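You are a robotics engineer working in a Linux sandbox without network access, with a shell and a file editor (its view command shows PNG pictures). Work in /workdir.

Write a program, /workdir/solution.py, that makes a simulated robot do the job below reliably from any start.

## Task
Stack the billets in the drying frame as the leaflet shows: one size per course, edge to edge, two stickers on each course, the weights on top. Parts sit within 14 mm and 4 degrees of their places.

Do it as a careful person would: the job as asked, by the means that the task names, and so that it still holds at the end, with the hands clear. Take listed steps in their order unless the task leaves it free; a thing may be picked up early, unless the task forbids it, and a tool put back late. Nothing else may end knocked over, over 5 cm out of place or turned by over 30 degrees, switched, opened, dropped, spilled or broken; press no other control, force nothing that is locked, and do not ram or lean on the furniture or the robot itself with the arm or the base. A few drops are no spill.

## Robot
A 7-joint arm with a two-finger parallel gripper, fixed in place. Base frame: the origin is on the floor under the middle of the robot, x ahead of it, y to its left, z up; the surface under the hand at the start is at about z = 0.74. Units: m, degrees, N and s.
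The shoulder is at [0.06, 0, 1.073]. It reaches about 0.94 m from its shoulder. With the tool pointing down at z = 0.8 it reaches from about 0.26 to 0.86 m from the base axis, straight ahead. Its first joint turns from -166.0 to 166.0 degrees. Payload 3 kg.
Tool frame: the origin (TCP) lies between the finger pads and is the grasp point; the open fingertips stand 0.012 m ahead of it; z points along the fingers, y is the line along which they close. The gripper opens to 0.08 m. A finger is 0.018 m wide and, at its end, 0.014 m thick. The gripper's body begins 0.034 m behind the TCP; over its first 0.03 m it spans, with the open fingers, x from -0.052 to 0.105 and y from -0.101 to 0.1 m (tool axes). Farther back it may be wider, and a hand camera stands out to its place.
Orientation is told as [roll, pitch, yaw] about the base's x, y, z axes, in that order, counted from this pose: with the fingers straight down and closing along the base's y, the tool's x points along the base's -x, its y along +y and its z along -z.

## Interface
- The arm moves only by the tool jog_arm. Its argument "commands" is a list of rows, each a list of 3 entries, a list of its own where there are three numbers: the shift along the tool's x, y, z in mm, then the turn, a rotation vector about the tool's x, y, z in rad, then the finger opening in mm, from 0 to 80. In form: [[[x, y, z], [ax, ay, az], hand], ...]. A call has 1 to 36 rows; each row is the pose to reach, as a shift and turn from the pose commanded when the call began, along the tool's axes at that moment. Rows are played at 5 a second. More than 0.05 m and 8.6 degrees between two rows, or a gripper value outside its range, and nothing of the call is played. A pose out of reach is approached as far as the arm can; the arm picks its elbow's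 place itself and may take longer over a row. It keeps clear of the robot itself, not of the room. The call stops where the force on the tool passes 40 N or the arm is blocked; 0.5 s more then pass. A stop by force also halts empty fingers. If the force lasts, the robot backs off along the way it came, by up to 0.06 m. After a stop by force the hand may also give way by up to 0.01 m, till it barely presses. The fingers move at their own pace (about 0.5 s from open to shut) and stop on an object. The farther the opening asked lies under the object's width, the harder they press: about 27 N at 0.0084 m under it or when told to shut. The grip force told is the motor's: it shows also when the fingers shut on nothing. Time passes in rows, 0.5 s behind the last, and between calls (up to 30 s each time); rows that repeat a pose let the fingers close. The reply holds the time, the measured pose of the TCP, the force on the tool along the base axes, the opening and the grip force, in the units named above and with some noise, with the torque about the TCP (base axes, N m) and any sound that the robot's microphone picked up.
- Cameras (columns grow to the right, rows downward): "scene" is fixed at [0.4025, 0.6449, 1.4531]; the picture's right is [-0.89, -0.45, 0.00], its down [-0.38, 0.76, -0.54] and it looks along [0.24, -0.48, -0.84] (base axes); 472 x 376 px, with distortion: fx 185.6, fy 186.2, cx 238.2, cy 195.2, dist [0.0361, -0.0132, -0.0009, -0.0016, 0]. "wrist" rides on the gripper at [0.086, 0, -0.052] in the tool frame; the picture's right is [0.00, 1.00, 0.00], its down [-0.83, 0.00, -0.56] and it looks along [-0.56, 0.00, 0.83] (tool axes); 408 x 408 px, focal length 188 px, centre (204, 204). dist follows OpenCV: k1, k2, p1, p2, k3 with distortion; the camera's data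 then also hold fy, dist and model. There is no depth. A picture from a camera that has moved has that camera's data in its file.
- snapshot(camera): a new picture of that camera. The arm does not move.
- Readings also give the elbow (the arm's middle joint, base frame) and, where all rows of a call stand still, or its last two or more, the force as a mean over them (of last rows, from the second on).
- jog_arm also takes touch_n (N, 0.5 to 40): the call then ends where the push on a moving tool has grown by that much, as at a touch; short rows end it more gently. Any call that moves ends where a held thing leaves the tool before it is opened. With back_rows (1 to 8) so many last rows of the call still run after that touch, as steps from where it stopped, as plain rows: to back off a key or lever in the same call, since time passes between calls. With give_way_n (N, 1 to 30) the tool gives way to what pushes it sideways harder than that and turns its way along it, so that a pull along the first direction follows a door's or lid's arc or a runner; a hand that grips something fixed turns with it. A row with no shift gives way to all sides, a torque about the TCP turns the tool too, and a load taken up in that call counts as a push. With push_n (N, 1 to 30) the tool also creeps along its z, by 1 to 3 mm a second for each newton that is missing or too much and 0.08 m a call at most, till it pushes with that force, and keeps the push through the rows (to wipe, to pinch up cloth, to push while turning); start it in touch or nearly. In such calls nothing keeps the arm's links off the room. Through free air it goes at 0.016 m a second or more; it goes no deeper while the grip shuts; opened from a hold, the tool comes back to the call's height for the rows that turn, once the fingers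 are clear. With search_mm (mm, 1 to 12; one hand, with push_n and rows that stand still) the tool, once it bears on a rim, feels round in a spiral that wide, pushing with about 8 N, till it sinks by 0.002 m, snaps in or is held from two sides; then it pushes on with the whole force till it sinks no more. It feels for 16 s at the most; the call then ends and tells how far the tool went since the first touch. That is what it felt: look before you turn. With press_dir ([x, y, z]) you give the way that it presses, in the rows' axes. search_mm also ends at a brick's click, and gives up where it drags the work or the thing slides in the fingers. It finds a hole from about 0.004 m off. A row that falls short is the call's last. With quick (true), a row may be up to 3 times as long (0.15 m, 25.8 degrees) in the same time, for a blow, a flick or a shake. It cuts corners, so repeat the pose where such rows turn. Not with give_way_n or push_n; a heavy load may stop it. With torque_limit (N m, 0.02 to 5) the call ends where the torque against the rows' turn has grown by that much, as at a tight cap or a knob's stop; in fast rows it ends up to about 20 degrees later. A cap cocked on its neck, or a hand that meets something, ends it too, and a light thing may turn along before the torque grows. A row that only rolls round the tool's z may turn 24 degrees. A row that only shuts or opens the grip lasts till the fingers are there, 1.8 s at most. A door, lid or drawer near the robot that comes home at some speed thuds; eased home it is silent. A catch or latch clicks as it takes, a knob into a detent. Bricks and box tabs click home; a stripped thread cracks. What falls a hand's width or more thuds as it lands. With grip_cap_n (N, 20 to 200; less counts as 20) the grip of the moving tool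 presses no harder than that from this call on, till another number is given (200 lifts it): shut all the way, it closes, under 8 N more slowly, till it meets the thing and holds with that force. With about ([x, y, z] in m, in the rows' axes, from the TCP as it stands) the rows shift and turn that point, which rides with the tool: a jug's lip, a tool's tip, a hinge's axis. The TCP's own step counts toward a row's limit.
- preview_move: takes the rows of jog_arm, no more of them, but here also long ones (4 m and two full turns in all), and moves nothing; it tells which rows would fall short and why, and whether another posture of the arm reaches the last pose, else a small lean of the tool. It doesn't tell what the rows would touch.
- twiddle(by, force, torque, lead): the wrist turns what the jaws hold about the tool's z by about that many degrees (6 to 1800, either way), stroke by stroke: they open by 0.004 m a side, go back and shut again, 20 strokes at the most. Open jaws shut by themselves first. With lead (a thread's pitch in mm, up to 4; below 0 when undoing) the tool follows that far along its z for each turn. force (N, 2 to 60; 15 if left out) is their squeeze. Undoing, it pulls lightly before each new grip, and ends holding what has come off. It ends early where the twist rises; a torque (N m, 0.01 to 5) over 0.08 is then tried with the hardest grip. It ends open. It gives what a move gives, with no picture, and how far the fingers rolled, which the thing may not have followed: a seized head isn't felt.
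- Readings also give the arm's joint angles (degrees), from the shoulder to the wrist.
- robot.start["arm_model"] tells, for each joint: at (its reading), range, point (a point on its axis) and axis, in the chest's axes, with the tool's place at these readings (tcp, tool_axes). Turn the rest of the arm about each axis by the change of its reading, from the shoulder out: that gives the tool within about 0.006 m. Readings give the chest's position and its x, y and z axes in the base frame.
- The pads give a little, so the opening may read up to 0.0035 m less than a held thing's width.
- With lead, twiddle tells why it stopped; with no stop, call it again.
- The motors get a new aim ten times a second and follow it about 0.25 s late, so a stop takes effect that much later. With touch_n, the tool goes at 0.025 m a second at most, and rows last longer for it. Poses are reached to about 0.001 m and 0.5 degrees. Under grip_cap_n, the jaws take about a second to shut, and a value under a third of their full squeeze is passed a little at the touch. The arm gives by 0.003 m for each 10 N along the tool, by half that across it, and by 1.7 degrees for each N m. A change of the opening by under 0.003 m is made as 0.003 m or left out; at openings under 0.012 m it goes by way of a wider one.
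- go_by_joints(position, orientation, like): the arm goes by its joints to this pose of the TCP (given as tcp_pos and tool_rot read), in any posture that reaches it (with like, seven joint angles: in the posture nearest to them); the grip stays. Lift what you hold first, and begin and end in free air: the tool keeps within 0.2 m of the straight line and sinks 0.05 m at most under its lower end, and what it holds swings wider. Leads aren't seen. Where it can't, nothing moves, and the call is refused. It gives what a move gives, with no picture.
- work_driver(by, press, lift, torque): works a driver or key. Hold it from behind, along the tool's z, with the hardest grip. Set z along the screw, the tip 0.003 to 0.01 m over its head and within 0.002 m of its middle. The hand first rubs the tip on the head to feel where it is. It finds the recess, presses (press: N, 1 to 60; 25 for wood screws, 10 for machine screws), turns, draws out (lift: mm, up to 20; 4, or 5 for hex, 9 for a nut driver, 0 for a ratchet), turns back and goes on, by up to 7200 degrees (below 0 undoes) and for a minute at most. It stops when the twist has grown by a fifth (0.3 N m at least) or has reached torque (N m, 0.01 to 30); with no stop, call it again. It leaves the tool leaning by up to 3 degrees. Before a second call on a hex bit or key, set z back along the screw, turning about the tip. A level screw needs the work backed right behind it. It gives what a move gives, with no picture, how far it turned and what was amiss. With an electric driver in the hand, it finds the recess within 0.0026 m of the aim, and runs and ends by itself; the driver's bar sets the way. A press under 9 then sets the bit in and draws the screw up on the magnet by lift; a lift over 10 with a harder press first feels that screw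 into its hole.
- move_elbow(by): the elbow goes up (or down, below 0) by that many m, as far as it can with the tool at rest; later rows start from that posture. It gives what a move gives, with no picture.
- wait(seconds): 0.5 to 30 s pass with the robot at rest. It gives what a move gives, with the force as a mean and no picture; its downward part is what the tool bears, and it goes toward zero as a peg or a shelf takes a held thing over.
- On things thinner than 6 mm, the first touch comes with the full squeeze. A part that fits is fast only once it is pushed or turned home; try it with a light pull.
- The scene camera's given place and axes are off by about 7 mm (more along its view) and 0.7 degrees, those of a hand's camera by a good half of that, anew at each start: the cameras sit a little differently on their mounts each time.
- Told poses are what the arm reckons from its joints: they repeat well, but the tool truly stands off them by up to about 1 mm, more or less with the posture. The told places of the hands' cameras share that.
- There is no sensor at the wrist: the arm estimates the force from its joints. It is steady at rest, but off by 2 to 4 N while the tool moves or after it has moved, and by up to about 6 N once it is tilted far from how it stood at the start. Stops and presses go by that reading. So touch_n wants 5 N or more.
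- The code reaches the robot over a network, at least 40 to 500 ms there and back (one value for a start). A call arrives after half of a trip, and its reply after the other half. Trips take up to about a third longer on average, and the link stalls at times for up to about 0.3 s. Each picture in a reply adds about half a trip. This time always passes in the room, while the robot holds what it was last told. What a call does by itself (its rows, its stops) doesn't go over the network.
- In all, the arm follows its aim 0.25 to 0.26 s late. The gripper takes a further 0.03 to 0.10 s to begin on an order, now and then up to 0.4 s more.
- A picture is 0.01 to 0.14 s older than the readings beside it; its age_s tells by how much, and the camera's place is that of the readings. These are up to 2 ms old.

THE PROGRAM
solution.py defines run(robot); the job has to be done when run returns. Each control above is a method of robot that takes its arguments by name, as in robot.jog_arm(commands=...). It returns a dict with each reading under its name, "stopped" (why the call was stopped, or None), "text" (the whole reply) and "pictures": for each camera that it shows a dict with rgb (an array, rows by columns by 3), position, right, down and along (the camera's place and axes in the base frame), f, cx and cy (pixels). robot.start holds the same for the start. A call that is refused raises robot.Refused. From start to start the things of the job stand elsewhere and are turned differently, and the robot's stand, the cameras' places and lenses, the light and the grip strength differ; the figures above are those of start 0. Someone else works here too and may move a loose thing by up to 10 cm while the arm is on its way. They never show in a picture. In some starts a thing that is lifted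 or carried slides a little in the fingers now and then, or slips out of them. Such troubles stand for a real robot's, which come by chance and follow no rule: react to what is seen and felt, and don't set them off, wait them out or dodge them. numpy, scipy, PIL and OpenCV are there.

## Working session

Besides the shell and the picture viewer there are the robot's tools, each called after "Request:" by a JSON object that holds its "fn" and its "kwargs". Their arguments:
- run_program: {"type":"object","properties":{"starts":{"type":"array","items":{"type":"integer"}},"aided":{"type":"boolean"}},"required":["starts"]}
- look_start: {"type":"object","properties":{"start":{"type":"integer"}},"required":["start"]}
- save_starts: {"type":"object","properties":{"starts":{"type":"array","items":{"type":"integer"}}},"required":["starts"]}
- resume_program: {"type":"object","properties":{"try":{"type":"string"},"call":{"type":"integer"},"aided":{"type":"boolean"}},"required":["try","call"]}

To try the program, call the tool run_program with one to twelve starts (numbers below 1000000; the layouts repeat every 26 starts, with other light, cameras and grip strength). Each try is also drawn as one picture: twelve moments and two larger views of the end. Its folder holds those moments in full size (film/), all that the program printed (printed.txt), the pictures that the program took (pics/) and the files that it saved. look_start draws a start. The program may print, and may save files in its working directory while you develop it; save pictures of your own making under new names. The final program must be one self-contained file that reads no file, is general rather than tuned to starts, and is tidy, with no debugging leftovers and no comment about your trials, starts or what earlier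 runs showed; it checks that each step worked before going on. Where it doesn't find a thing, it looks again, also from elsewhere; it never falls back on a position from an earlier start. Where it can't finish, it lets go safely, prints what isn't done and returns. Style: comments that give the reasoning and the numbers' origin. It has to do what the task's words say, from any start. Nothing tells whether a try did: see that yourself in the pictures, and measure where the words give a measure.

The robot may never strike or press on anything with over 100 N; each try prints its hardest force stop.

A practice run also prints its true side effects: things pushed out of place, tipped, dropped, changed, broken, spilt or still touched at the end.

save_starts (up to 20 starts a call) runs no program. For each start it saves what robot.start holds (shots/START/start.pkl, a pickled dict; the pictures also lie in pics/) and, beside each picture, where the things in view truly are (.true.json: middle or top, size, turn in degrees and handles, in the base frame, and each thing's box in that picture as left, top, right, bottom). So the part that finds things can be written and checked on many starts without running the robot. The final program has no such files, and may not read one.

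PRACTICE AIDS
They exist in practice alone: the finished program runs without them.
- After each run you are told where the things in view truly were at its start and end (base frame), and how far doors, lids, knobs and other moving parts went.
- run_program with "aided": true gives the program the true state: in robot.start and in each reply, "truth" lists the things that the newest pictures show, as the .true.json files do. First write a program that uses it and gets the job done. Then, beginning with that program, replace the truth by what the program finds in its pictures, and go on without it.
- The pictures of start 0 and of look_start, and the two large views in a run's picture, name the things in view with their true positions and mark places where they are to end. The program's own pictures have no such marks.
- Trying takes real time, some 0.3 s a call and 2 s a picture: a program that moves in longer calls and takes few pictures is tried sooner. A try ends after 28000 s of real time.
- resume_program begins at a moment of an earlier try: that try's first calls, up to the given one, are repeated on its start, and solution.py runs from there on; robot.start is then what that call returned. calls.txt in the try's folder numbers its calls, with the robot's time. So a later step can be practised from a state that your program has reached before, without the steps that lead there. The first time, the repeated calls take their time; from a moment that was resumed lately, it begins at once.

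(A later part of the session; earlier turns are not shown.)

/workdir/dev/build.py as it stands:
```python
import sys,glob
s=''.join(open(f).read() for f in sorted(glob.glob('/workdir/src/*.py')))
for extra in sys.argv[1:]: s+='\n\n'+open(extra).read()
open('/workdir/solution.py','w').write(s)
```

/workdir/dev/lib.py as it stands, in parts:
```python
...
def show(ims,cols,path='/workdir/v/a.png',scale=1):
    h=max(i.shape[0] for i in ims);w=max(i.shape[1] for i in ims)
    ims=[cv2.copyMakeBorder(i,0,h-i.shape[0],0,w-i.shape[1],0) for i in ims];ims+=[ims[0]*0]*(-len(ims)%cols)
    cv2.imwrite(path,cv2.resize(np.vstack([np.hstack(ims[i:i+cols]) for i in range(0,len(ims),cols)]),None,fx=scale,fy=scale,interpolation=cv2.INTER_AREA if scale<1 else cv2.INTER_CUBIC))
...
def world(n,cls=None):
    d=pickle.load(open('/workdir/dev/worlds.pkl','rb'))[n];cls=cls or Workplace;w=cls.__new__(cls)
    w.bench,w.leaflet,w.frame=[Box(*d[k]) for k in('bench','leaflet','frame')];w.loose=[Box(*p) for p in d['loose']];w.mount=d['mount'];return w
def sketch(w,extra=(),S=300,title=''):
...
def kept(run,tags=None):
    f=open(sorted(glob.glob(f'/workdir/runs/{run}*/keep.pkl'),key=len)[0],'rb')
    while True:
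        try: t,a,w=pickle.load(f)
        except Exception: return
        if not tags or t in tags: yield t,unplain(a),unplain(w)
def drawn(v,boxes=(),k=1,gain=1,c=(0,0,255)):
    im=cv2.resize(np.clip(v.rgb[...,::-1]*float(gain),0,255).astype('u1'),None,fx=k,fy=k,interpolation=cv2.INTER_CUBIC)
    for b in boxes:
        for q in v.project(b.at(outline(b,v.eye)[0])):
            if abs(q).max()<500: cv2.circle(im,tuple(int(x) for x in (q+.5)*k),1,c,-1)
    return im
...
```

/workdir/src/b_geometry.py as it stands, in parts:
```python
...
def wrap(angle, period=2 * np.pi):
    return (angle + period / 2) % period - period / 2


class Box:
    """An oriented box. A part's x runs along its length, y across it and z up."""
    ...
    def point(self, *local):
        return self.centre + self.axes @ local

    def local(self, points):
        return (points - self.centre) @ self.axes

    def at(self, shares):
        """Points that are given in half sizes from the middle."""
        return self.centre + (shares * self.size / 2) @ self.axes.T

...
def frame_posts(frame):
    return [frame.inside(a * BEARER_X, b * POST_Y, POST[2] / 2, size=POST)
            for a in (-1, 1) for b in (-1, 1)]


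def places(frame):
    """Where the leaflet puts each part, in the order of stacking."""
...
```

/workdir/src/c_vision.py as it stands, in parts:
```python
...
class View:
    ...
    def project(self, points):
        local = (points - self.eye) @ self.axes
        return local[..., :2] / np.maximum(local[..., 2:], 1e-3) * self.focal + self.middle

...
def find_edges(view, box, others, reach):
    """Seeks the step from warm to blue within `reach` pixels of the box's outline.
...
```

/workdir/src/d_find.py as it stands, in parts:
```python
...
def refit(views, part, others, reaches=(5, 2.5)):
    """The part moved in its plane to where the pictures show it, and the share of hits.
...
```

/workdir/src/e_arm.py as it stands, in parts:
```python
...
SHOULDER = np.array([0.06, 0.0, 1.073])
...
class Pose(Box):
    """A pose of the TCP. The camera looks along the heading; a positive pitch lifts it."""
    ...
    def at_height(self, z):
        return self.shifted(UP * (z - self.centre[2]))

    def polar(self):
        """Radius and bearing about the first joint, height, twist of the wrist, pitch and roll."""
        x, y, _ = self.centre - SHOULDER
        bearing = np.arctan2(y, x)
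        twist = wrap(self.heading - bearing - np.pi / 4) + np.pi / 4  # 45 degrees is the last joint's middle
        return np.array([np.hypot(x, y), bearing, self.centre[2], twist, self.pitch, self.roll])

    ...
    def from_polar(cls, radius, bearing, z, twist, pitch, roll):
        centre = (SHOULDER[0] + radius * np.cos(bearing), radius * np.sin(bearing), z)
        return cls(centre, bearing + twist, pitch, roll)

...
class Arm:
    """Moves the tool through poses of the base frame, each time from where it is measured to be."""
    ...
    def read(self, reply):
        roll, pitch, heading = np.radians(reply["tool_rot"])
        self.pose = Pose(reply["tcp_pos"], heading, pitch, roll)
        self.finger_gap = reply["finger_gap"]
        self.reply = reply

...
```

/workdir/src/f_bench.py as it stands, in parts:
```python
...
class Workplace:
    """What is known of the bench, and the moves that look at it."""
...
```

```bash
cd /workdir && cat > dev/log.py <<'E'
import sys,re,glob
for r in sys.argv[1:]:
  for f in sorted(glob.glob(f'/workdir/runs/{r}/log.txt')):
    print('==',f.split('/')[-2])
    for l in open(f).read().split('\n'):
        def see(m):
            v=[float(x) for x in m.groups()]
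            return '' if abs(v[0])<3 and abs(v[1])<3 and abs(v[2])<1 and v[3]>.85 else m.group(0)
        l=re.sub(r' see \((\S+) (\S+)\) (\S+) (\S+)',see,l)
        l=re.sub(r' grip \S+ \S+','',l)
        l=re.sub(r' down \((\S+) (\S+) (\S+)\)',lambda m:'' if abs(float(m.group(3)))<1.5 else ' down '+m.group(3),l)
        l=re.sub(r' push (\S+) (\S+) False',lambda m:'' if abs(float(m.group(1)))<1.5 else m.group(0),l)
        l=re.sub(r' T \((\S+) (\S+) (\S+)\) (\S+)',lambda m:'' if max(abs(int(x)) for x in m.groups())<3 and abs(int(m.group(4)))<2 else m.group(0),l)
        l=re.sub(r' q \(.*?\) \S+','',l)
        if re.fullmatch(r'\d+ (stack|carry) \w+ \(\S+ \S+\) \S+ t\d+',l): print(l.split()[1][0]+l.split()[2][:2],end=' ')
        elif l: print('\n'+l[:300],end=' ')
    print()
E
python dev/log.py '022_*'
```

```text
== 022_start0

survey 0.91 {} ssq cwe 
1 drag wei (761 51) 12 t178 top (-0.18 0.42 1.3) dragged (5.0 -0.80 -0.30) (1.6 -2.6 19.6) None ssq 
2 carry wei (730 91) 14 t273 see (-0.18 0.73) 0.08 0.82 ssq 
3 stack squ (410 -542) 0 t382 T (3 1 0) 0 
4 carry wei (398 -213) 0 t446 see (-0.91 -0.12) 0.03 0.74 down 4.0 
4 drag wid (439 -292) 0 t494 top (0.17 0.39 0.10) dragged (-0.06 -1.6 -0.20) (0.70 -3.1 9.3) None ssq 
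5 stack sti (630 -211) 22 t615 see (-1.3 1.0) -0.28 0.62 
6 stack sti (683 -221) 22 t660 see (-1.9 -1.6) 0.19 0.74 sna sna sna 
10 drag nar (436 -139) 0 t877 see (1.4 -0.50) -0.10 0.80 top (-0.02 -0.07 -0.00) dragged (-0.04 0.27 -0.40) (-1.0 1.2 7.7) None 
10 stack nar (459 -160) -7 t903 see (-4.3 3.0) 0.23 1.0 
TROUBLE a finger came down on something (456.3 -158.3 766.3) (-0.50 -1.1 1.8) 923.5 () 
resurvey {} ((weight (385.5 332.6) 14.0)) sna 
11 stack sti (656 340) 22 t1059 see (0.02 -1.7) -0.20 0.72 down 2.2 
12 stack sti (690 485) 22 t1102 see (2.5 1.0) -0.06 0.72 T (-2 1 -4) 0 down 3.0 swi swi cwi 
15 stack wid (365 -316) 0 t1292 see (-3.6 -0.11) -0.45 1.0 
16 stack sti (799 -300) 22 t1379 T (-2 -1 -3) 0 down 2.9 
17 drag sti (794 334) 12 t1419 see (-0.02 1.1) -0.12 0.73 top (0.15 -0.30 0.31) dragged (2.5 1.3 -0.30) (3.9 -1.1 8.1) None 
17 stack sti (719 334) 22 t1446 see (2.6 -3.0) 0.37 0.66 T (1 1 -34) 0 
18 stack wei (385 332) 22 t1485 see (3.0 -0.33) 0.09 0.97 thread 0 (0.60 -2.1 -2.8) thread 0 (0.70 -1.0 -0.40) 
TROUBLE the part did not come to rest where it should (429.1 62.7 922.7) (1.4 -1.6 -5.3) 1523.7 () 
resurvey {} ((weight (404.5 332.7) 14.0)) 
18 stack wei (404 332) 22 t1585 thread 0 (-1.0 -1.8 -5.2) thread 0 (0.90 -1.9 -5.3) down 11.0 
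19 stack wei (404 490) 22 t1629 thread 0 (-1.0 -1.7 -5.1) thread 0 (-1.1 0.60 -5.4) 
TROUBLE the part did not come to rest where it should (628.9 60.3 923.6) (0.20 0.60 -6.3) 1668.4 () 
resurvey {} ((weight (405.8 490.1) 14.0)) 
19 stack wei (405 490) 22 t1731 thread 0 (-0.60 -0.70 -5.0) thread 0 (0.10 -1.1 -6.4) 
== 022_start1

 unwind (-32.4 -30.6 -46.4 127.0 -22.7 76.1 19.3) unwind (-49.2 -30.3 46.3 126.9 22.1 76.1 71.2) 
survey 0.91 {} ssq cwe ssq cst 
2 drag wei (778 80) 0 t289 top (-0.09 0.46 0.80) dragged (3.1 0.66 -0.30) (-0.60 2.1 19.4) None cwe ssq ssq 
4 stack squ (540 -548) 0 t484 unwind (61.7 -35.9 -52.2 126.4 -27.8 78.8 -160.8) T (-2 0 -3) -1 down 2.4 T (-3 0 0) 0 T (-3 0 0) 0 sst 
6 stack sti (620 -199) 22 t621 see (-1.6 -0.35) -0.81 0.72 sna 
8 stack nar (414 -420) 0 t707 see (-2.0 -0.11) -0.01 0.85 
9 stack nar (513 648) 7 t769 T (-4 0 0) 0 T (-3 1 0) 0 
10 carry wei (425 -207) -14 t835 see (-1.1 -0.25) 0.03 0.78 
TROUBLE stopped in row 7: the held thing left the tool; the commande (422.8 -208.5 964.3) (-0.20 0.00 0.90) 861.0 (heard: thud) 
resurvey {} ((weight (426.3 -207.4) 14.0)) cwe 
10 drag nar (442 -137) 0 t948 see (0.50 -0.26) 0.16 0.75 top (0.46 -0.17 -0.50) dragged (-0.07 0.09 -0.10) (-1.1 3.4 8.3) None 
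10 stack nar (445 -193) 14 t972 see (-0.11 3.6) 1.7 1.0 down 2.1 T (-3 1 0) 0 T (-4 0 0) 0 T (-3 0 0) 0 
11 stack sti (659 302) 22 t1056 see (-1.9 -1.8) -0.19 0.62 
12 stack sti (720 -388) 22 t1095 see (3.2 -0.71) -0.24 0.64 swi 
14 stack wid (425 553) 0 t1176 T (-3 0 0) -1 
15 drag wid (413 237) 25 t1242 top (0.47 -0.30 -0.11) dragged (-0.49 -0.15 -0.20) (-2.3 -2.3 8.3) None 
15 stack wid (410 267) 0 t1268 see (1.5 -5.8) 0.26 0.89 
16 stack sti (766 325) 22 t1354 see (1.6 -0.11) 0.04 0.54 
TROUBLE a sticker is not where it was (766.8 323.5 988.4) (0.50 -1.2 1.7) 1358.2 () 
resurvey {} () 
16 stack sti (766 324) 22 t1401 see (-2.1 0.68) -0.24 0.54 
TROUBLE a sticker is not where it was (767.0 322.4 988.9) (-0.50 -0.10 1.4) 1409.3 () 
resurvey {} () 
16 stack sti (766 324) 22 t1452 see (1.6 -0.05) -0.18 0.58 
TROUBLE a sticker is not where it was (767.5 322.0 988.0) (0.20 -0.20 1.3) 1460.8 () 
resurvey {} () 
16 stack sti (766 325) 22 t1504 see (1.9 -3.1) 0.05 0.54 
TROUBLE a sticker is not where it was (766.7 322.2 988.5) (-1.9 0.70 1.8) 1512.0 () 
resurvey {} () 
16 stack sti (766 325) 22 t1554 see (1.8 -3.2) 0.07 0.58 
TROUBLE a sticker is not where it was (767.2 323.6 989.9) (0.60 -0.30 2.2) 1563.0 () 
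resurvey {} () 
== 022_start12

 unwind (-12.9 -30.8 47.4 126.6 22.9 76.8 -19.3) unwind (-32.6 -30.0 -46.4 126.6 -21.8 76.4 18.7) 
survey 0.91 {} cst cna ssq cwi ssq ssq ssq cwe 
4 drag squ (645 48) 0 t507 see (-0.07 4.0) 1.9 0.77 see (-0.97 2.1) 1.8 0.36 top (0.08 0.42 -0.50) dragged (0.74 -0.20 0.00) (0.20 0.30 7.8) None 
4 stack squ (650 22) 0 t532 see (0.51 -5.6) -3.7 1.0 sst sst sna sna sna 
10 stack nar (149 -754) 0 t890 unwind (-101.3 -32.0 48.5 126.7 24.3 76.9 -119.1) sst sst swi 
TROUBLE a finger came down on something (149.6 -390.3 757.6) (0.00 -0.40 1.7) 1085.6 () 
resurvey {} () swi swi swi 
16 drag sti (403 -672) 0 t1333 top (-0.05 -0.20 -0.50) dragged (0.57 -1.1 0.00) (0.90 -1.2 9.9) None 
16 stack sti (380 -654) 22 t1358 T (0 0 -34) 0 
17 drag sti (760 -300) 0 t1397 see (-0.12 -0.79) -0.36 0.81 see (0.19 -0.70) 0.15 0.69 top (0.24 -0.01 -0.60) dragged (1.4 -1.5 0.20) (-0.10 -2.4 8.0) None 
17 stack sti (742 -281) 22 t1426 T (0 0 -34) 0 
18 stack wei (516 -49) 22 t1466 thread 0 (-2.1 -0.60 -4.2) thread 0 (-0.80 -1.0 -5.0) 
19 drag wei (584 -519) 0 t1507 top (-0.30 0.37 0.50) dragged (2.3 -4.2 -0.20) (0.20 -6.1 16.6) None 
19 stack wei (600 -445) 22 t1534 see (-0.23 -4.0) 0.06 0.90 see (0.49 -0.50) 0.11 0.81 thread 0 (-1.5 -2.0 -5.4) thread 0 (-1.0 -1.4 -3.9) down 11.0 
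== 022_start19

 unwind (-34.2 -29.9 -45.1 127.2 -21.6 75.6 18.5) 
survey 0.90 {} csq cna ssq ssq 
2 stack squ (439 -455) 0 t288 T (0 0 -3) 0 down 2.9 ssq 
4 stack squ (474 -646) 0 t412 down 1.6 sst 
== 022_start3

 unwind (-2.6 -35.4 -51.7 126.5 -27.6 78.3 23.4) 
survey 0.92 {} ssq 
1 drag wid (431 188) 0 t140 top (0.39 0.19 -0.20) dragged (-51.5 3.9 0.00) (-1.6 -0.60 1.3) stopped in row 7: the force on the tool passed its limit at 40 N (the readings are from after the stop); the commanded pose is now the measured one 
1 drag wid (432 189) 0 t165 top (0.25 0.18 0.40) dragged (0.40 0.32 0.00) (-1.0 -0.80 8.0) None 
1 stack squ (400 287) 0 t189 unwind (-100.5 33.9 129.5 126.5 -26.2 78.0 90.2) cna cwi 
TROUBLE the part did not come to rest where it should (624.2 -441.2 776.6) (0.10 -0.60 1.1) 336.5 () 
resurvey {} ((wide billet (488.2 185.0) 18.0)) cwi 
TROUBLE the part did not come to rest where it should (623.5 -441.5 776.5) (1.1 -0.70 2.3) 441.4 () 
resurvey {} ((wide billet (488.6 184.8) 18.0)) cwi 
TROUBLE the part did not come to rest where it should (623.3 -442.2 776.2) (-0.50 0.00 0.80) 546.9 () unwind (7.4 -28.2 43.2 127.0 19.5 75.4 -16.8) 
resurvey {} ((wide billet (487.9 183.8) 18.0)) 
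2 drag wei (777 62) 0 t616 top (0.48 -0.03 -0.10) dragged (5.6 1.7 0.00) (5.2 2.6 17.1) None 
2 carry wei (736 35) 0 t651 see (-3.6 2.3) 0.23 0.87 see (-2.3 -0.61) 0.09 0.81 cwi 
2 stack squ (422 -401) 0 t731 unwind (70.3 34.3 -129.5 126.8 26.7 78.0 -73.3) 
== 022_start7

 unwind (-54.7 -29.6 -46.2 126.4 -21.8 76.4 18.7) unwind (-55.5 -34.4 50.7 126.5 26.5 78.1 67.5) 
survey 0.91 {} ssq ssq 
2 carry nar (483 -126) 0 t218 unwind (54.2 -40.0 -55.0 125.8 -32.5 81.5 -168.5) cwi 
2 stack squ (540 -351) 0 t317 T (-2 0 -4) 0 down 3.3 T (-3 0 0) 0 
3 stack squ (473 486) 0 t382 unwind (-68.8 -44.4 57.3 125.0 35.9 84.4 72.3) 
4 stack squ (555 -540) 0 t462 T (-3 0 0) 0 down 1.8 T (-3 1 0) 0 
TROUBLE the arm fell short (309.4 65.2 936.6) (2.5 2.0 -0.40) 538.6 (out of reach, approached as far as the arm can: row 3 (row 3: the arm would meet the robot's body; short by 0.026 m and 0.0 degrees)) unwind (112.9 -29.4 -45.7 126.6 -21.3 76.1 17.9) 
resurvey {} ((sticker (824.1 392.9) 16.0)) 
TROUBLE the arm fell short (310.9 65.4 934.9) (2.6 0.50 1.2) 600.4 (out of reach, approached as far as the arm can: row 3 (row 3: the arm would meet the robot's body; short by 0.026 m and 0.0 degrees)) unwind (111.5 -29.4 -44.6 127.0 -20.8 75.7 17.6) 
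resurvey {} () 
TROUBLE the arm fell short (310.7 65.0 934.2) (0.70 2.3 1.5) 663.5 (out of reach, approached as far as the arm can: row 3 (row 3: the arm would meet the robot's body; short by 0.024 m and 0.0 degrees)) unwind (110.7 -29.0 -44.1 127.1 -20.5 75.5 17.4) 
resurvey {} () 
TROUBLE the arm fell short (310.7 64.9 935.0) (2.3 0.30 0.00) 725.0 (out of reach, approached as far as the arm can: row 3 (row 3: the arm would meet the robot's body; short by 0.026 m and 0.0 degrees)) unwind (111.5 -29.2 -44.8 126.9 -20.7 75.7 17.6) 
resurvey {} () 
TROUBLE the arm fell short (310.0 65.0 938.0) (1.6 0.10 -0.90) 785.9 (out of reach, approached as far as the arm can: row 3 (row 3: the arm would meet the robot's body; short by 0.027 m and 0.0 degrees)) unwind (112.2 -29.2 -45.2 126.5 -21.0 76.2 18.2) 
resurvey {} () 
TROUBLE the arm fell short (310.4 65.3 935.9) (1.5 1.4 0.80) 849.0 (out of reach, approached as far as the arm can: row 3 (row 3: the arm would meet the robot's body; short by 0.025 m and 0.0 degrees)) unwind (111.5 -29.4 -44.9 126.9 -20.6 75.7 17.4) 
resurvey {} () 
```

View /workdir/runs/022_start0/film.png

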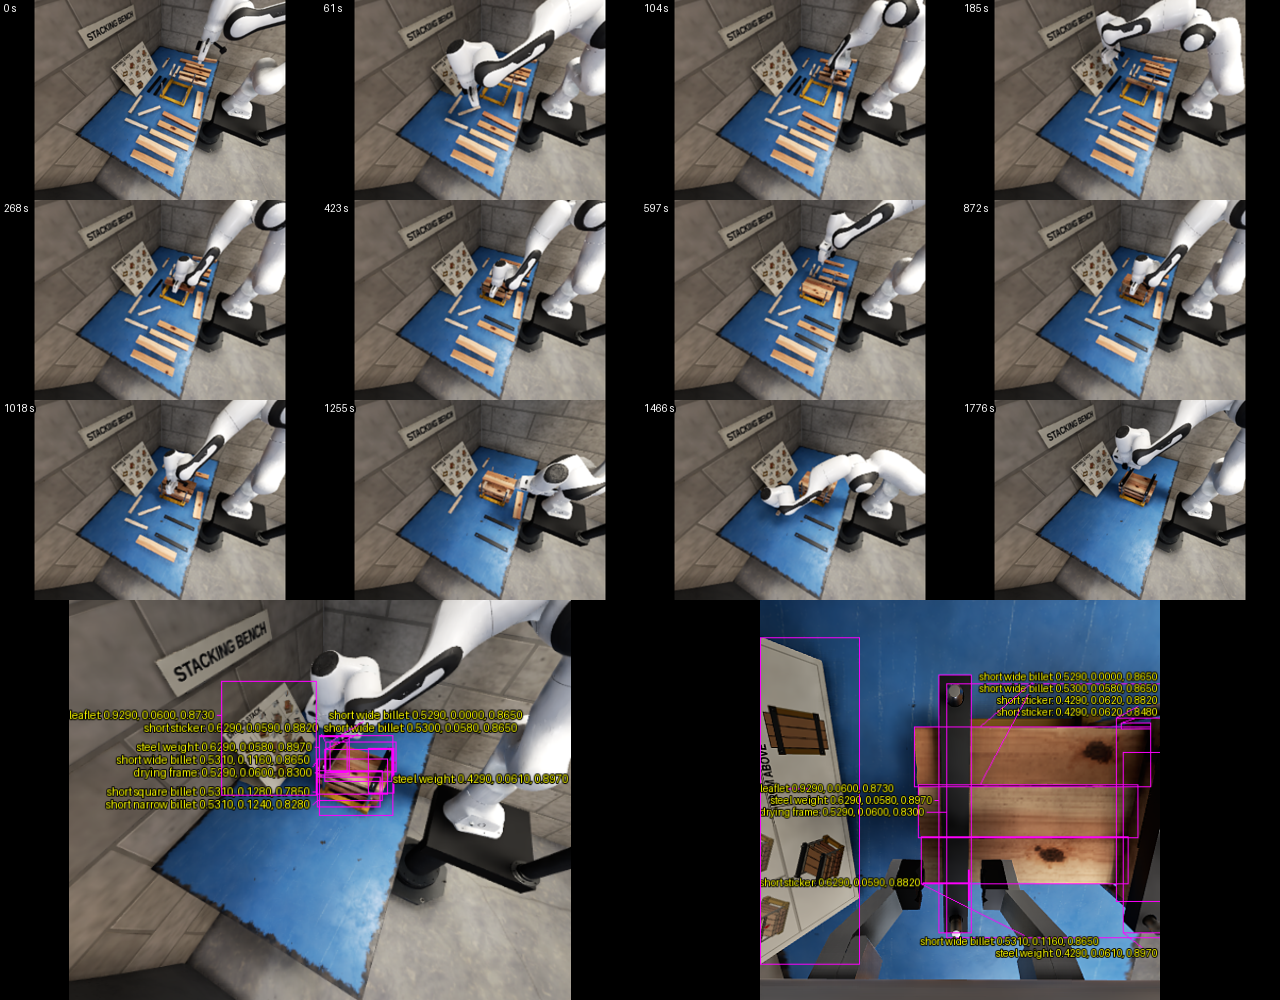

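```bash
cd /workdir
cat > dev/x_exp.py <<'E'
import re
def run(robot):
    arm=Arm(robot);shown=0
    for z in (.77,.82,.87,.92,.99):
      for pitch in (-14,0,14,22):
        out=[]
        for tw in (-90,-45,0,45,90,135,180):
            R=np.arange(.34,.14,-.01)
            P=[Pose.from_polar(.4,0,1.0,np.radians(tw/2),0,0),Pose.from_polar(.4,0,1.0,np.radians(tw),0,0)]+[Pose.from_polar(r,0,z,np.radians(tw),np.radians(pitch),0) for r in R]
            rows=[[(1000*arm.pose.local(p.centre)).tolist(),Rotation.from_matrix(arm.pose.axes.T@p.axes).as_rotvec().tolist(),80] for p in P]
            try: t=robot.preview_move(commands=rows)['text']
            except robot.Refused as e: t='R '+str(e)
            if shown<1: print(t[:700]);shown+=1
            m=re.search(r'rows? (\d+)',t);why=re.search(r"meet|joint \d",t)
            out.append('%3.0f%s'%(R[max(int(m.group(1))-3,0)]*1e3,why.group(0)[-1] if why else '?') if m else ' -- ')
        print(z,pitch,' '.join(out))
E
python dev/build.py dev/x_exp.py; grep -h " q " runs/022_start19/log.txt runs/022_start3/log.txt runs/022_start7/log.txt | grep -o " q ([^)]*) [-0-9]*" | head -40 | tr '\n' ';'
```

```text
 q (-15 -8 -49 132 -5 73 5) -65; q (-27 -11 -58 132 -8 74 7) -88; q (-33 55 -45 58 36 78 94) -57; q (15 -42 -51 157 -38 58 5) -34; q (27 22 -46 109 41 67 55) -8; q (64 -8 44 132 5 73 -4) 110; q (-21 -8 -43 132 -5 73 4) -65; q (-33 -10 -53 132 -7 74 6) -88; q (-20 37 -58 90 29 81 -18) -65; q (12 31 45 90 -21 79 13) 48; q (22 33 50 91 -23 79 14) 63; q (-11 -51 51 161 42 63 54) 37; q (-78 -9 97 129 11 50 61) 20; q (0 -11 56 131 8 75 -7) 58; q (1 -9 -50 131 -6 75 5) -50; q (-25 33 -51 91 24 79 -15) -65; q (-13 32 -47 91 21 78 -13) -51; q (-2 30 -43 91 19 78 -12) -37; q (24 16 -74 124 20 52 -65) -47; q (-34 -10 -51 132 -7 73 6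) -88; q (-47 -12 -61 132 -9 74 8) -110; q (-53 -33 58 146 33 56 64) 6; q (13 31 -45 91 20 78 -12) -22; q (2 33 -49 91 23 79 -14) -37; q (-10 34 -52 91 25 80 -15) -51; q (24 5 -47 126 4 49 -29) -22; q (64 -34 -76 137 -39 58 -166) -15; q (-10 -3 51 133 2 48 39) 41; q (-16 1 43 130 -1 48 30) 26; q (-74 -42 75 139 47 63 66) 4; q (118 -12 -58 131 -9 75 8) 58; q (15 -8 -43 131 -5 74 4) -28; q (3 -10 -52 131 -7 74 6) -50; q (-12 33 -49 90 23 79 -14) -51; q (-1 30 -43 91 19 77 -11) -37; q (116 -11 -56 131 -8 75 7) 58; q (1 -9 -50 131 -6 74 5) -50; q (-13 32 -47 91 22 79 -13) -51; q (115 -11 -55 131 -8 75 7) 58; q (15 -8 -42 131 -5 74 4) -28;
```

Request:
{"fn": "run_program", "kwargs": {"starts": [19], "aided": true}}

```text
start 19: the program ran to its end; ended at 38 s after 140 calls; force stops 0; side effects: none; picture: runs/023_start19/film.png
truly, at the start (base frame, m): drying frame middle [0.382, -0.045, 0.83], turned -101.0 degrees; short square billet middle [0.431, 0.239, 0.755], turned -86.0 degrees; short square billet middle [0.561, 0.385, 0.755], turned 88.0 degrees; short square billet middle [0.454, -0.3, 0.755], turned -89.0 degrees; short square billet middle [0.439, -0.455, 0.755], turned -90.0 degrees; short square billet middle [0.474, -0.647, 0.755], turned -75.0 degrees; short sticker middle [0.638, 0.234, 0.748], turned 4.0 degrees; short sticker middle [0.648, -0.091, 0.748], turned -4.0 degrees; short narrow billet middle [0.426, 0.304, 0.752], turned -90.0 degrees; short narrow billet middle [0.505, 0.568, 0.752], turned -77.0 degrees; short narrow billet middle [0.428, -0.228, 0.752], turned -91.0 degrees; short narrow billet middle [0.484, -0.539, 0.752], turned -82.0 degrees; short sticker middle [0.688, 0.23, 0.748], turned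 -1.0 degrees; short sticker middle [0.672, -0.374, 0.748], turned 7.0 degrees; short wide billet middle [0.446, 0.148, 0.749], turned -92.0 degrees; short wide billet middle [0.45, 0.464, 0.749], turned -89.0 degrees
truly, at the end (base frame, m): drying frame middle [0.382, -0.045, 0.83], turned -101.0 degrees; short square billet middle [0.431, 0.239, 0.755], turned -86.0 degrees; short square billet middle [0.561, 0.385, 0.755], turned 88.0 degrees; short square billet middle [0.454, -0.3, 0.755], turned -89.0 degrees; short square billet middle [0.439, -0.455, 0.755], turned -90.0 degrees; short square billet middle [0.474, -0.647, 0.755], turned -75.0 degrees; short sticker middle [0.638, 0.234, 0.748], turned 4.0 degrees; short sticker middle [0.648, -0.091, 0.748], turned -4.0 degrees; short narrow billet middle [0.426, 0.304, 0.752], turned -90.0 degrees; short narrow billet middle [0.505, 0.568, 0.752], turned -77.0 degrees; short narrow billet middle [0.428, -0.228, 0.752], turned -91.0 degrees; short narrow billet middle [0.484, -0.539, 0.752], turned -82.0 degrees; short sticker middle [0.688, 0.23, 0.748], turned -1.0 degrees; short sticker middle [0.672, -0.374, 0.748], turned 7.0 degrees; short wide billet middle [0.446, 0.148, 0.749], turned -92.0 degrees; short wide billet middle [0.45, 0.464, 0.749], turned -89.0 degrees
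would fall short: row 17, 18, 19, 20, 21, 22 (row 17: the arm would meet the robot's body; short by 0.004 m and 0.0 degrees; no clear posture reaches the last pose from here)
0.77 -14 200t 200t 220t 180t 1904 1904 2104
0.77 0 190t 150t 2004 160t 2004 150t 150t
0.77 14 190t 1904 1804 1904 200t 170t 200t
0.77 22 1904 1604 150t 1604 200t 190t 3406
0.82 -14 2404 220t 220t 220t 2404 2104 230t
0.82 0 2404 2404 2404 2404 2404 2404 280t
0.82 14 2404 2104 2004 2104 2404 220t 310t
0.82 22 2304 1804 1704 1904 2304 230t 340?
0.87 -14 2504 2804 2904 2804 2504 2102 220t
0.87 0 2504 2504 2504 2504 2504 270t 270t
0.87 14 2504 2102 2002 2102 260t 2804 310t
0.87 22 2404 1802 1602 1902 2402 2904 340?
0.92 -14 2402 2802 310t 2804 2302 2002 200t
0.92 0 2402 2402 2402 2402 2402 2402 260t
0.92 14 2302 2002 200t 210t 250t 2802 310t
0.92 22 2304 180t 160t 190t 240t 310t 330t
0.99 -14 220t 2504 280t 2604 220t 190t 160t
0.99 0 2102 2104 220t 2102 220t 2102 2102
0.99 14 2004 190t 180t 190t 220t 2504 280t
0.99 22 200t 170t 150t 170t 210t 280t 320t
```

```bash
cd /workdir && cat > dev/t7.py <<'E'
exec(open('/workdir/dev/lib.py').read())
for n in range(26):
    w=world(n);P=places(w.frame);o=[]
    r=[np.hypot(*(p.centre-SHOULDER)[:2]) for p in P]
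    k=18+int(r[19]<r[18]);p=P[k];ps=Pose(p.centre,p.yaw).polar()
    print(n,'bearer r %.3f tw %.0f | billet r %.3f | far %.2f'%(r[k],np.degrees(wrap(ps[3],np.pi)),min(r[:5]),max(r)),end=';  ')
    if n%2: print()
E
python dev/t7.py
cat > dev/x_exp.py <<'E'
import re
def run(robot):
    arm=Arm(robot)
    for r in (.225,.21):
     for tw in (-94,86):
      for pitch in (0,22,30,38):
        out=[]
        for z in (.82,.85,.88,.9,.93):
            P=[Pose.from_polar(.4,0,1.0,np.radians(tw),0,0),Pose.from_polar(r,0,1.0,np.radians(tw),np.radians(pitch),0)]
            P+=[P[-1].at_height(h) for h in np.arange(.99,z-.001,-.01)]
            rows=[[(1000*arm.pose.local(p.centre)).tolist(),Rotation.from_matrix(arm.pose.axes.T@p.axes).as_rotvec().tolist(),80] for p in P]
            t=robot.preview_move(commands=rows)['text']
            if z in(.9,): print(r,tw,pitch,z,t[:330].replace('would fall short','').replace('degrees','d'))
E
python dev/build.py dev/x_exp.py
```

```text
0 bearer r 0.374 tw 80 | billet r 0.468 | far 0.57;  1 bearer r 0.331 tw 84 | billet r 0.429 | far 0.53;  
2 bearer r 0.361 tw -84 | billet r 0.459 | far 0.56;  3 bearer r 0.420 tw 8 | billet r 0.349 | far 0.49;  
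4 bearer r 0.456 tw 1 | billet r 0.398 | far 0.53;  5 bearer r 0.333 tw 78 | billet r 0.426 | far 0.53;  
6 bearer r 0.430 tw -79 | billet r 0.522 | far 0.63;  7 bearer r 0.397 tw 1 | billet r 0.341 | far 0.48;  
8 bearer r 0.332 tw -83 | billet r 0.430 | far 0.53;  9 bearer r 0.377 tw 66 | billet r 0.453 | far 0.57;  
10 bearer r 0.357 tw 87 | billet r 0.457 | far 0.56;  11 bearer r 0.428 tw -3 | billet r 0.378 | far 0.51;  
12 bearer r 0.465 tw -3 | billet r 0.402 | far 0.54;  13 bearer r 0.435 tw -8 | billet r 0.364 | far 0.50;  
14 bearer r 0.424 tw -86 | billet r 0.523 | far 0.62;  15 bearer r 0.446 tw -12 | billet r 0.367 | far 0.51;  
16 bearer r 0.399 tw 1 | billet r 0.341 | far 0.48;  17 bearer r 0.350 tw 77 | billet r 0.441 | far 0.55;  
18 bearer r 0.386 tw 5 | billet r 0.322 | far 0.46;  19 bearer r 0.225 tw 86 | billet r 0.325 | far 0.43;  
20 bearer r 0.317 tw 86 | billet r 0.416 | far 0.52;  21 bearer r 0.408 tw -88 | billet r 0.508 | far 0.61;  
22 bearer r 0.365 tw -84 | billet r 0.463 | far 0.56;  23 bearer r 0.290 tw 89 | billet r 0.390 | far 0.49;  
24 bearer r 0.415 tw 71 | billet r 0.497 | far 0.61;  25 bearer r 0.301 tw 78 | billet r 0.395 | far 0.50;  
```

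Request:
{"fn": "run_program", "kwargs": {"starts": [19], "aided": true}}

```text
start 19: the program ran to its end; ended at 22 s after 80 calls; force stops 0; side effects: none; picture: runs/024_start19/film.png
truly, at the start (base frame, m): drying frame middle [0.382, -0.045, 0.83], turned -101.0 degrees; short square billet middle [0.431, 0.239, 0.755], turned -86.0 degrees; short square billet middle [0.561, 0.385, 0.755], turned 88.0 degrees; short square billet middle [0.454, -0.3, 0.755], turned -89.0 degrees; short square billet middle [0.439, -0.455, 0.755], turned -90.0 degrees; short square billet middle [0.474, -0.647, 0.755], turned -75.0 degrees; short sticker middle [0.638, 0.234, 0.748], turned 4.0 degrees; short sticker middle [0.648, -0.091, 0.748], turned -4.0 degrees; short narrow billet middle [0.426, 0.304, 0.752], turned -90.0 degrees; short narrow billet middle [0.505, 0.568, 0.752], turned -77.0 degrees; short narrow billet middle [0.428, -0.228, 0.752], turned -91.0 degrees; short narrow billet middle [0.484, -0.539, 0.752], turned -82.0 degrees; short sticker middle [0.688, 0.23, 0.748], turned -1.0 degrees; short sticker middle [0.672, -0.374, 0.748], turned 7.0 degrees; short wide billet middle [0.446, 0.148, 0.749], turned -92.0 degrees; short wide billet middle [0.45, 0.464, 0.749], turned -89.0 degrees
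truly, at the end (base frame, m): drying frame middle [0.382, -0.045, 0.83], turned -101.0 degrees; short square billet middle [0.431, 0.239, 0.755], turned -86.0 degrees; short square billet middle [0.561, 0.385, 0.755], turned 88.0 degrees; short square billet middle [0.454, -0.3, 0.755], turned -89.0 degrees; short square billet middle [0.439, -0.455, 0.755], turned -90.0 degrees; short square billet middle [0.474, -0.647, 0.755], turned -75.0 degrees; short sticker middle [0.638, 0.234, 0.748], turned 4.0 degrees; short sticker middle [0.648, -0.091, 0.748], turned -4.0 degrees; short narrow billet middle [0.426, 0.304, 0.752], turned -90.0 degrees; short narrow billet middle [0.505, 0.568, 0.752], turned -77.0 degrees; short narrow billet middle [0.428, -0.228, 0.752], turned -91.0 degrees; short narrow billet middle [0.484, -0.539, 0.752], turned -82.0 degrees; short sticker middle [0.688, 0.23, 0.748], turned -1.0 degrees; short sticker middle [0.672, -0.374, 0.748], turned 7.0 degrees; short wide billet middle [0.446, 0.148, 0.749], turned -92.0 degrees; short wide billet middle [0.45, 0.464, 0.749], turned -89.0 degrees
1.0, 13.0, 8.0] d about the base axes)
0.225 -94 38 0.9 every row is in reach
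0.225 86 0 0.9 : row 4, 5, 6, 7, 8, 9, 10, 11, 12 (row 4: the arm would meet the robot's body; short by 0.005 m and 0.0 d; another posture of the arm reaches the last pose)
0.225 86 22 0.9 : row 8, 9, 10, 11, 12 (row 8: the arm would meet the robot's body; short by 0.01 m and 0.0 d; no clear posture reaches the last pose from here; it does with the tool turned by [-1.0, -14.0, 6.0] d about the base axes)
0.225 86 30 0.9 : row 10, 11, 12 (row 10: the arm would meet the robot's body; short by 0.011 m and 0.0 d; no clear posture reaches the last pose from here; it does with the tool turned by [-1.0, -13.0, 7.0] d about the base axes)
0.225 86 38 0.9 every row is in reach
0.21 -94 0 0.9 : row 3, 4, 5, 6, 7, 8, 9, 10, 11, 12 (row 3: joint 2, 4 at its end (1 is at the shoulder); short by 0.01 m and 0.0 d; another posture of the arm reaches the last pose)
0.21 -94 22 0.9 : row 3, 4, 5, 6, 7, 8, 9, 10, 11, 12 (row 3: the arm would meet the robot's body; short by 0.01 m and 0.0 d; another posture of the arm reaches the last pose)
0.21 -94 30 0.9 : row 4, 5, 6, 7, 8, 9, 10, 11, 12 (row 4: the arm would meet the robot's body; short by 0.012 m and 0.0 d; no clear posture reaches the last pose from here; it does with the tool turned by [1.0, 13.0, 8.0] d about the base axes)
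0.21 -94 38 0.9 : row 10, 11, 12 (row 10: joint 2, 4 at its end (1 is at the shoulder); short by 0.007 m and 0.0 d; no clear posture reaches the last pose from here; it does with the tool turned by [1.0, 12.0, 9.0] d about the base axes)
0.21 86 0 0.9 : row 2, 3, 4, 5, 6, 7, 8, 9, 10, 11, 12 (row 2: the arm would meet the robot's body; short by 0.01 m and 0.0 d; another posture of the arm reaches the last pose)
0.21 86 22 0.9 : row 3, 4, 5, 6, 7, 8, 9, 10, 11, 12 (row 3: the arm would meet the robot's body; short by 0.006 m and 0.0 d; no clear posture reaches the last pose from here; it does with the tool turned by [-1.0, -14.0, 6.0] d about the base axes)
0.21 86 30 0.9 : row 5, 6, 7, 8, 9, 10, 11, 12 (row 5: the arm would meet the robot's body; short by 0.006 m and 0.0 d; no clear posture reaches the last pose from here; it does with the tool turned by [-1.0, -13.0, 7.0] d about the base axes)
0.21 86 38 0.9 : row 10, 11, 12 (row 10: the arm would meet the robot's body; short by 0.007 m and 0.0 d; no clear posture reaches the last pose from here; it does with the tool turned by [-1.0, -12.0, 9.0] d about the base axes)
```

```bash
cd /workdir && cat > dev/t7.py <<'E'
exec(open('/workdir/dev/lib.py').read())
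ims=[]
for r in ['022_start0','022_start12']:
    for t,a,w in kept(r,['thread']):
        v=a[0];im=drawn(v,[a[1]],k=2,gain=1.6)
        for p in frame_posts(w[0]):
            for an in np.arange(0,6.3,.4):
                q=v.project(p.point(.006*np.cos(an),.006*np.sin(an),.09));cv2.circle(im,tuple(int(x) for x in (q+.5)*2),1,(0,255,0),-1)
        b=a[1]
        for s in (-1,1):
          for an in np.arange(0,6.3,.3):
                q=v.project(b.point(s*.106+.008*np.cos(an),.008*np.sin(an),.007));cv2.circle(im,tuple(int(x) for x in (q+.5)*2),1,(0,255,255),-1)
        ims.append(im[:260,290:530])
show(ims,6)
E
python dev/t7.py
```

```text
(no output)
```

View /workdir/v/a.png

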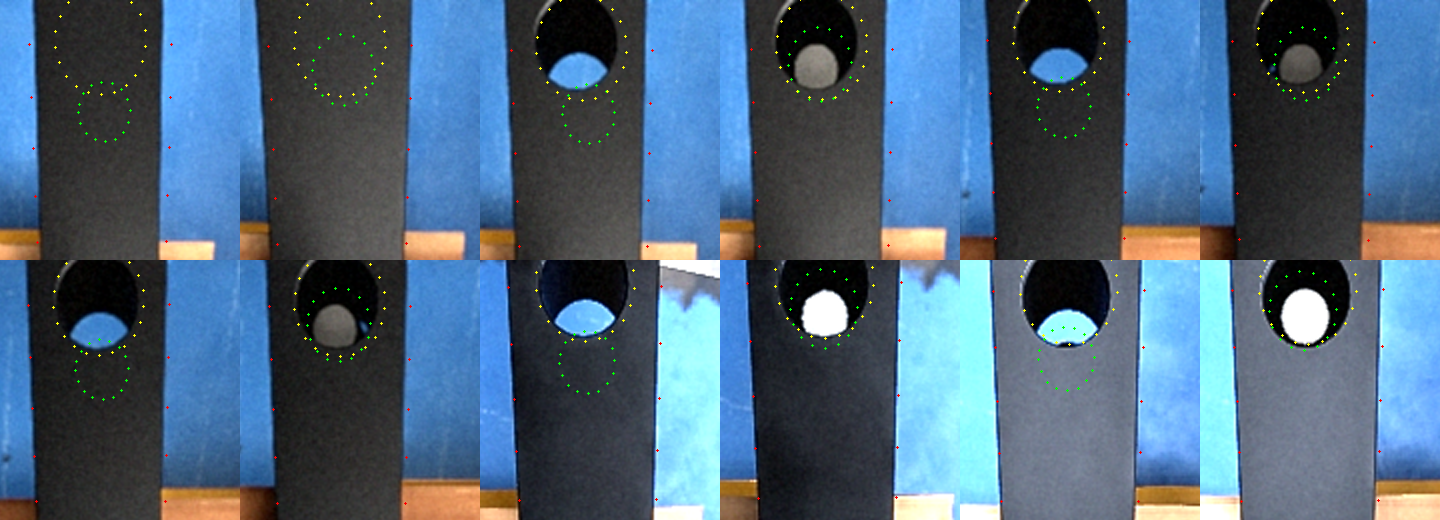

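```bash
cd /workdir && cat > dev/t7.py <<'E'
exec(open('/workdir/dev/lib.py').read())
ims=[]
def ed(v,part,others,gain=1.3):
    seen,h=refit([v],part,others,(8,4,2.5));im=drawn(v,k=2,gain=gain)
    l,px,n,f=find_edges(v,seen,others,2.5);m=abs(((v.project(seen.at(l))-px)*n).sum(1))
    for q,ok,mm in zip(v.project(seen.at(l)),f,m): cv2.circle(im,tuple(int(x) for x in (q+.5)*2),2,(0,255,0) if ok and mm<1.5 else (0,255,255) if ok else (0,0,255),-1)
    print(part.kind,part.centre.round(3),round(h,2));return im[:,240:580]
L=[a for t,a,w in kept('022_start0',['locate']) if a[1].kind=='weight' and np.linalg.norm(a[1].centre[:2]-(.385,.332))<.01]
ims+=[ed(*a) for a in L[:2]]
L=[a for t,a,w in kept('022_start1',['locate']) if a[1].kind=='sticker']
ims+=[ed(*a) for a in (L[-1],L[-7],L[-6])]
show(ims,5)
E
python dev/t7.py
```

```text
weight [0.385 0.333 0.747] 0.97
weight [0.383 0.333 0.747] 1.0
sticker [0.766 0.325 0.748] 0.58
sticker [ 0.72  -0.388  0.748] 0.64
sticker [ 0.721 -0.391  0.748] 1.0
```

View /workdir/v/a.png

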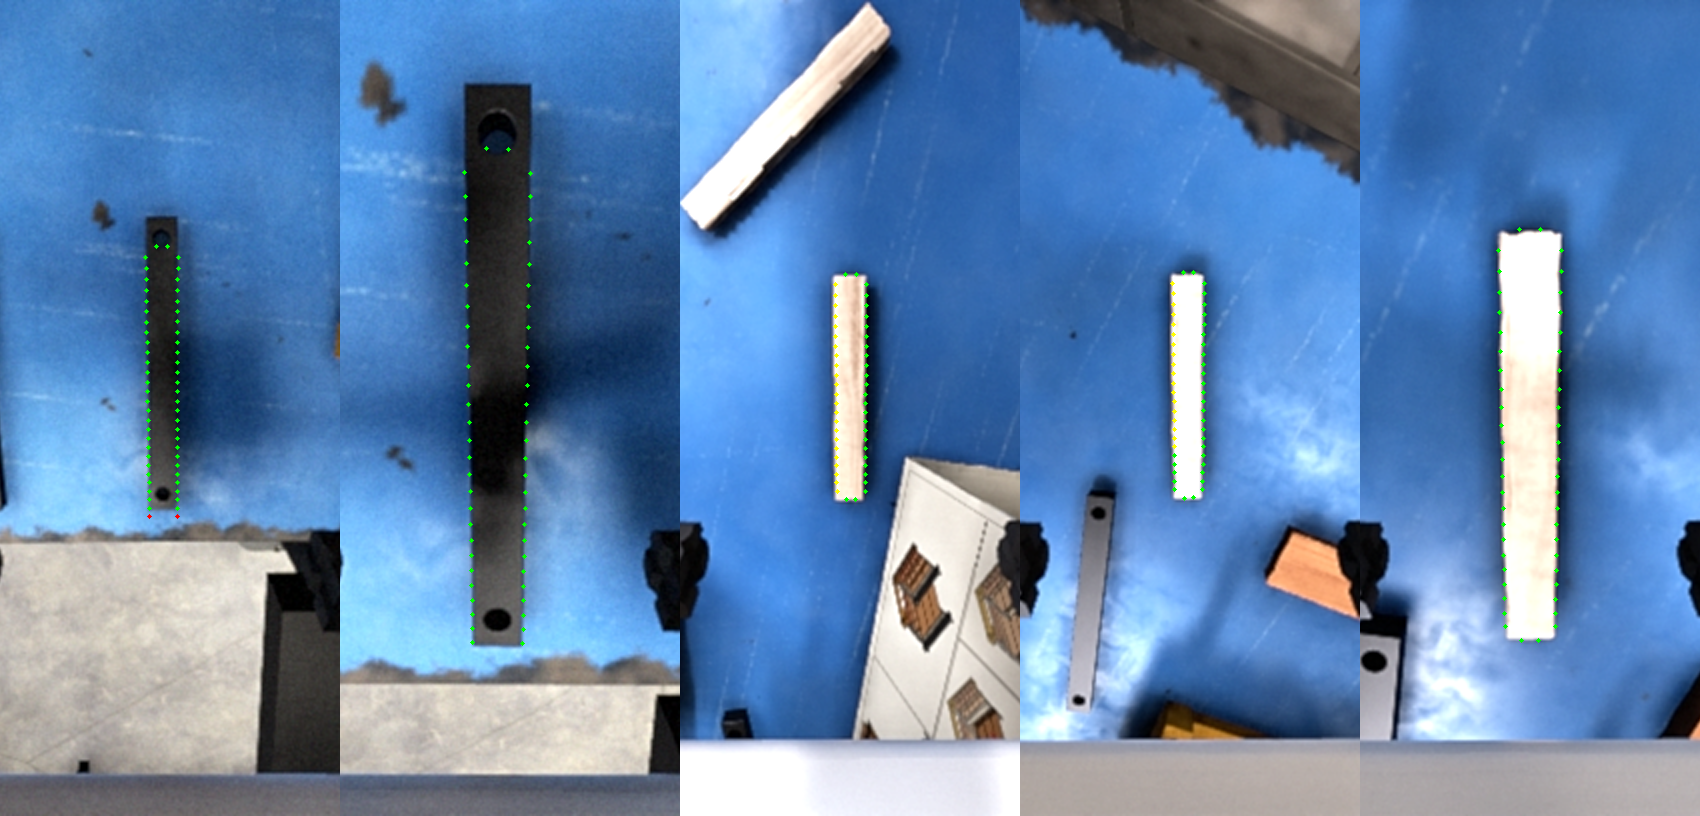

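```bash
cd /workdir && cat > dev/t7.py <<'E'
exec(open('/workdir/dev/lib.py').read())
ims=[]
def last(run,xy,k=1,tol=.015):
    L=[(a,w) for t,a,w in kept(run,['locate']) if np.linalg.norm(a[1].centre[:2]-xy)<tol]
    a,w=L[k];return drawn(a[0],[a[1]],gain=1.3),a,w
i,a,w=last('022_start0',(.459,-.16),3 if 0 else 1,.008);ims.append(i)
i,a,w=last('022_start12',(.15,-.39));ims.append(i)
i,a,w=last('022_start3',(.431,.188),1,.006);ims.append(i)
def sk(w,extra=()):
    W=Workplace.__new__(Workplace);W.frame,W.bench,W.leaflet,W.loose=w;return sketch(W,extra,S=370)
m=Pose((.624,-.441,.776),0)
for t,a,w in kept('022_start3',['resurvey']): break
ims.append(sk(w,[(Box(m.centre,np.eye(3),(.02,.02,.02)),(0,0,255))]))
show(ims,4)
E
python dev/t7.py; grep -n "33[0-9]\.\| 15[0-9]\.\| 16[0-5]\." runs/022_start3/calls.txt | tr '\n' ';' | cut -c1-600; head -8 runs/022_start3/log.txt | cut -c1-500
```

```text
77:77 151.8 s jog_arm;78:78 151.9 s snapshot;79:79 153.4 s jog_arm;80:80 155.1 s jog_arm;81:81 157.7 s jog_arm;82:82 159.4 s jog_arm;83:83 161.2 s jog_arm;84:84 162.7 s jog_arm;85:85 165.0 s jog_arm;162:162 331.7 s jog_arm;163:163 334.0 s jog_arm;164:164 336.5 s jog_arm;165:165 337.9 s jog_arm;
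 q (64 -8 44 132 5 73 -4) 110 q (-21 -8 -43 132 -5 73 4) -65 q (-33 -10 -53 132 -7 74 6) -88 q (-20 37 -58 90 29 81 -18) -65 unwind (-2.6 -35.4 -51.7 126.5 -27.6 78.3 23.4) q (12 31 45 90 -21 79 13) 48 q (22 33 50 91 -23 79 14) 63
survey 0.92 {}
0 stack squ (458 -238) 0 t82 see (-0.23 0.10) 0.06 1.0 see (-0.01 0.89) -0.14 0.98 grip 34.7 43.6 T (-1 -1 -1) 0 down (-0.19 -0.52 0.70) T (-1 0 0) 0
1 drag wid (431 188) 0 t140 q (-11 -51 51 161 42 63 54) 37 see (1.4 -2.0) 0.39 1.0 see (0.36 0.25) -0.45 1.0 top (0.39 0.19 -0.20) dragged (-51.5 3.9 0.00) (-1.6 -0.60 1.3) stopped in row 7: the force on the tool passed its limit at 40 N (the readings are from after the stop); the commanded pose is now the measured one
1 drag wid (432 189) 0 t165 q (-78 -9 97 129 11 50 61) 20 see (-1.5 -0.38) 0.32 1.0 see (1.2 -0.30) -0.22 1.0 top (0.25 0.18 0.40) dragged (0.40 0.32 0.00) (-1.0 -0.80 8.0) None
1 stack squ (400 287) 0 t189 unwind (-100.5 33.9 129.5 126.5 -26.2 78.0 90.2) see (0.32 -0.34) 0.00 1.0 see (-0.01 -0.66) 0.05 0.96 grip 34.7 43.5 T (0 0 0) 0 down (-0.42 0.54 0.30) T (0 -1 0) 0 push 0.03 -0.71 False
2 carry nar (441 -162) 7 t261 see (-0.47 0.94) 0.08 1.0 see (2.1 0.59) -0.10 0.96 grip 43.6 44.4 down (0.85 0.46 -0.06)
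2 carry wid (488 185) 7 t298 see (-0.43 1.7) -0.16 0.94 see (0.16 -1.1) 0.41 1.0 grip 57.8 44.2
```

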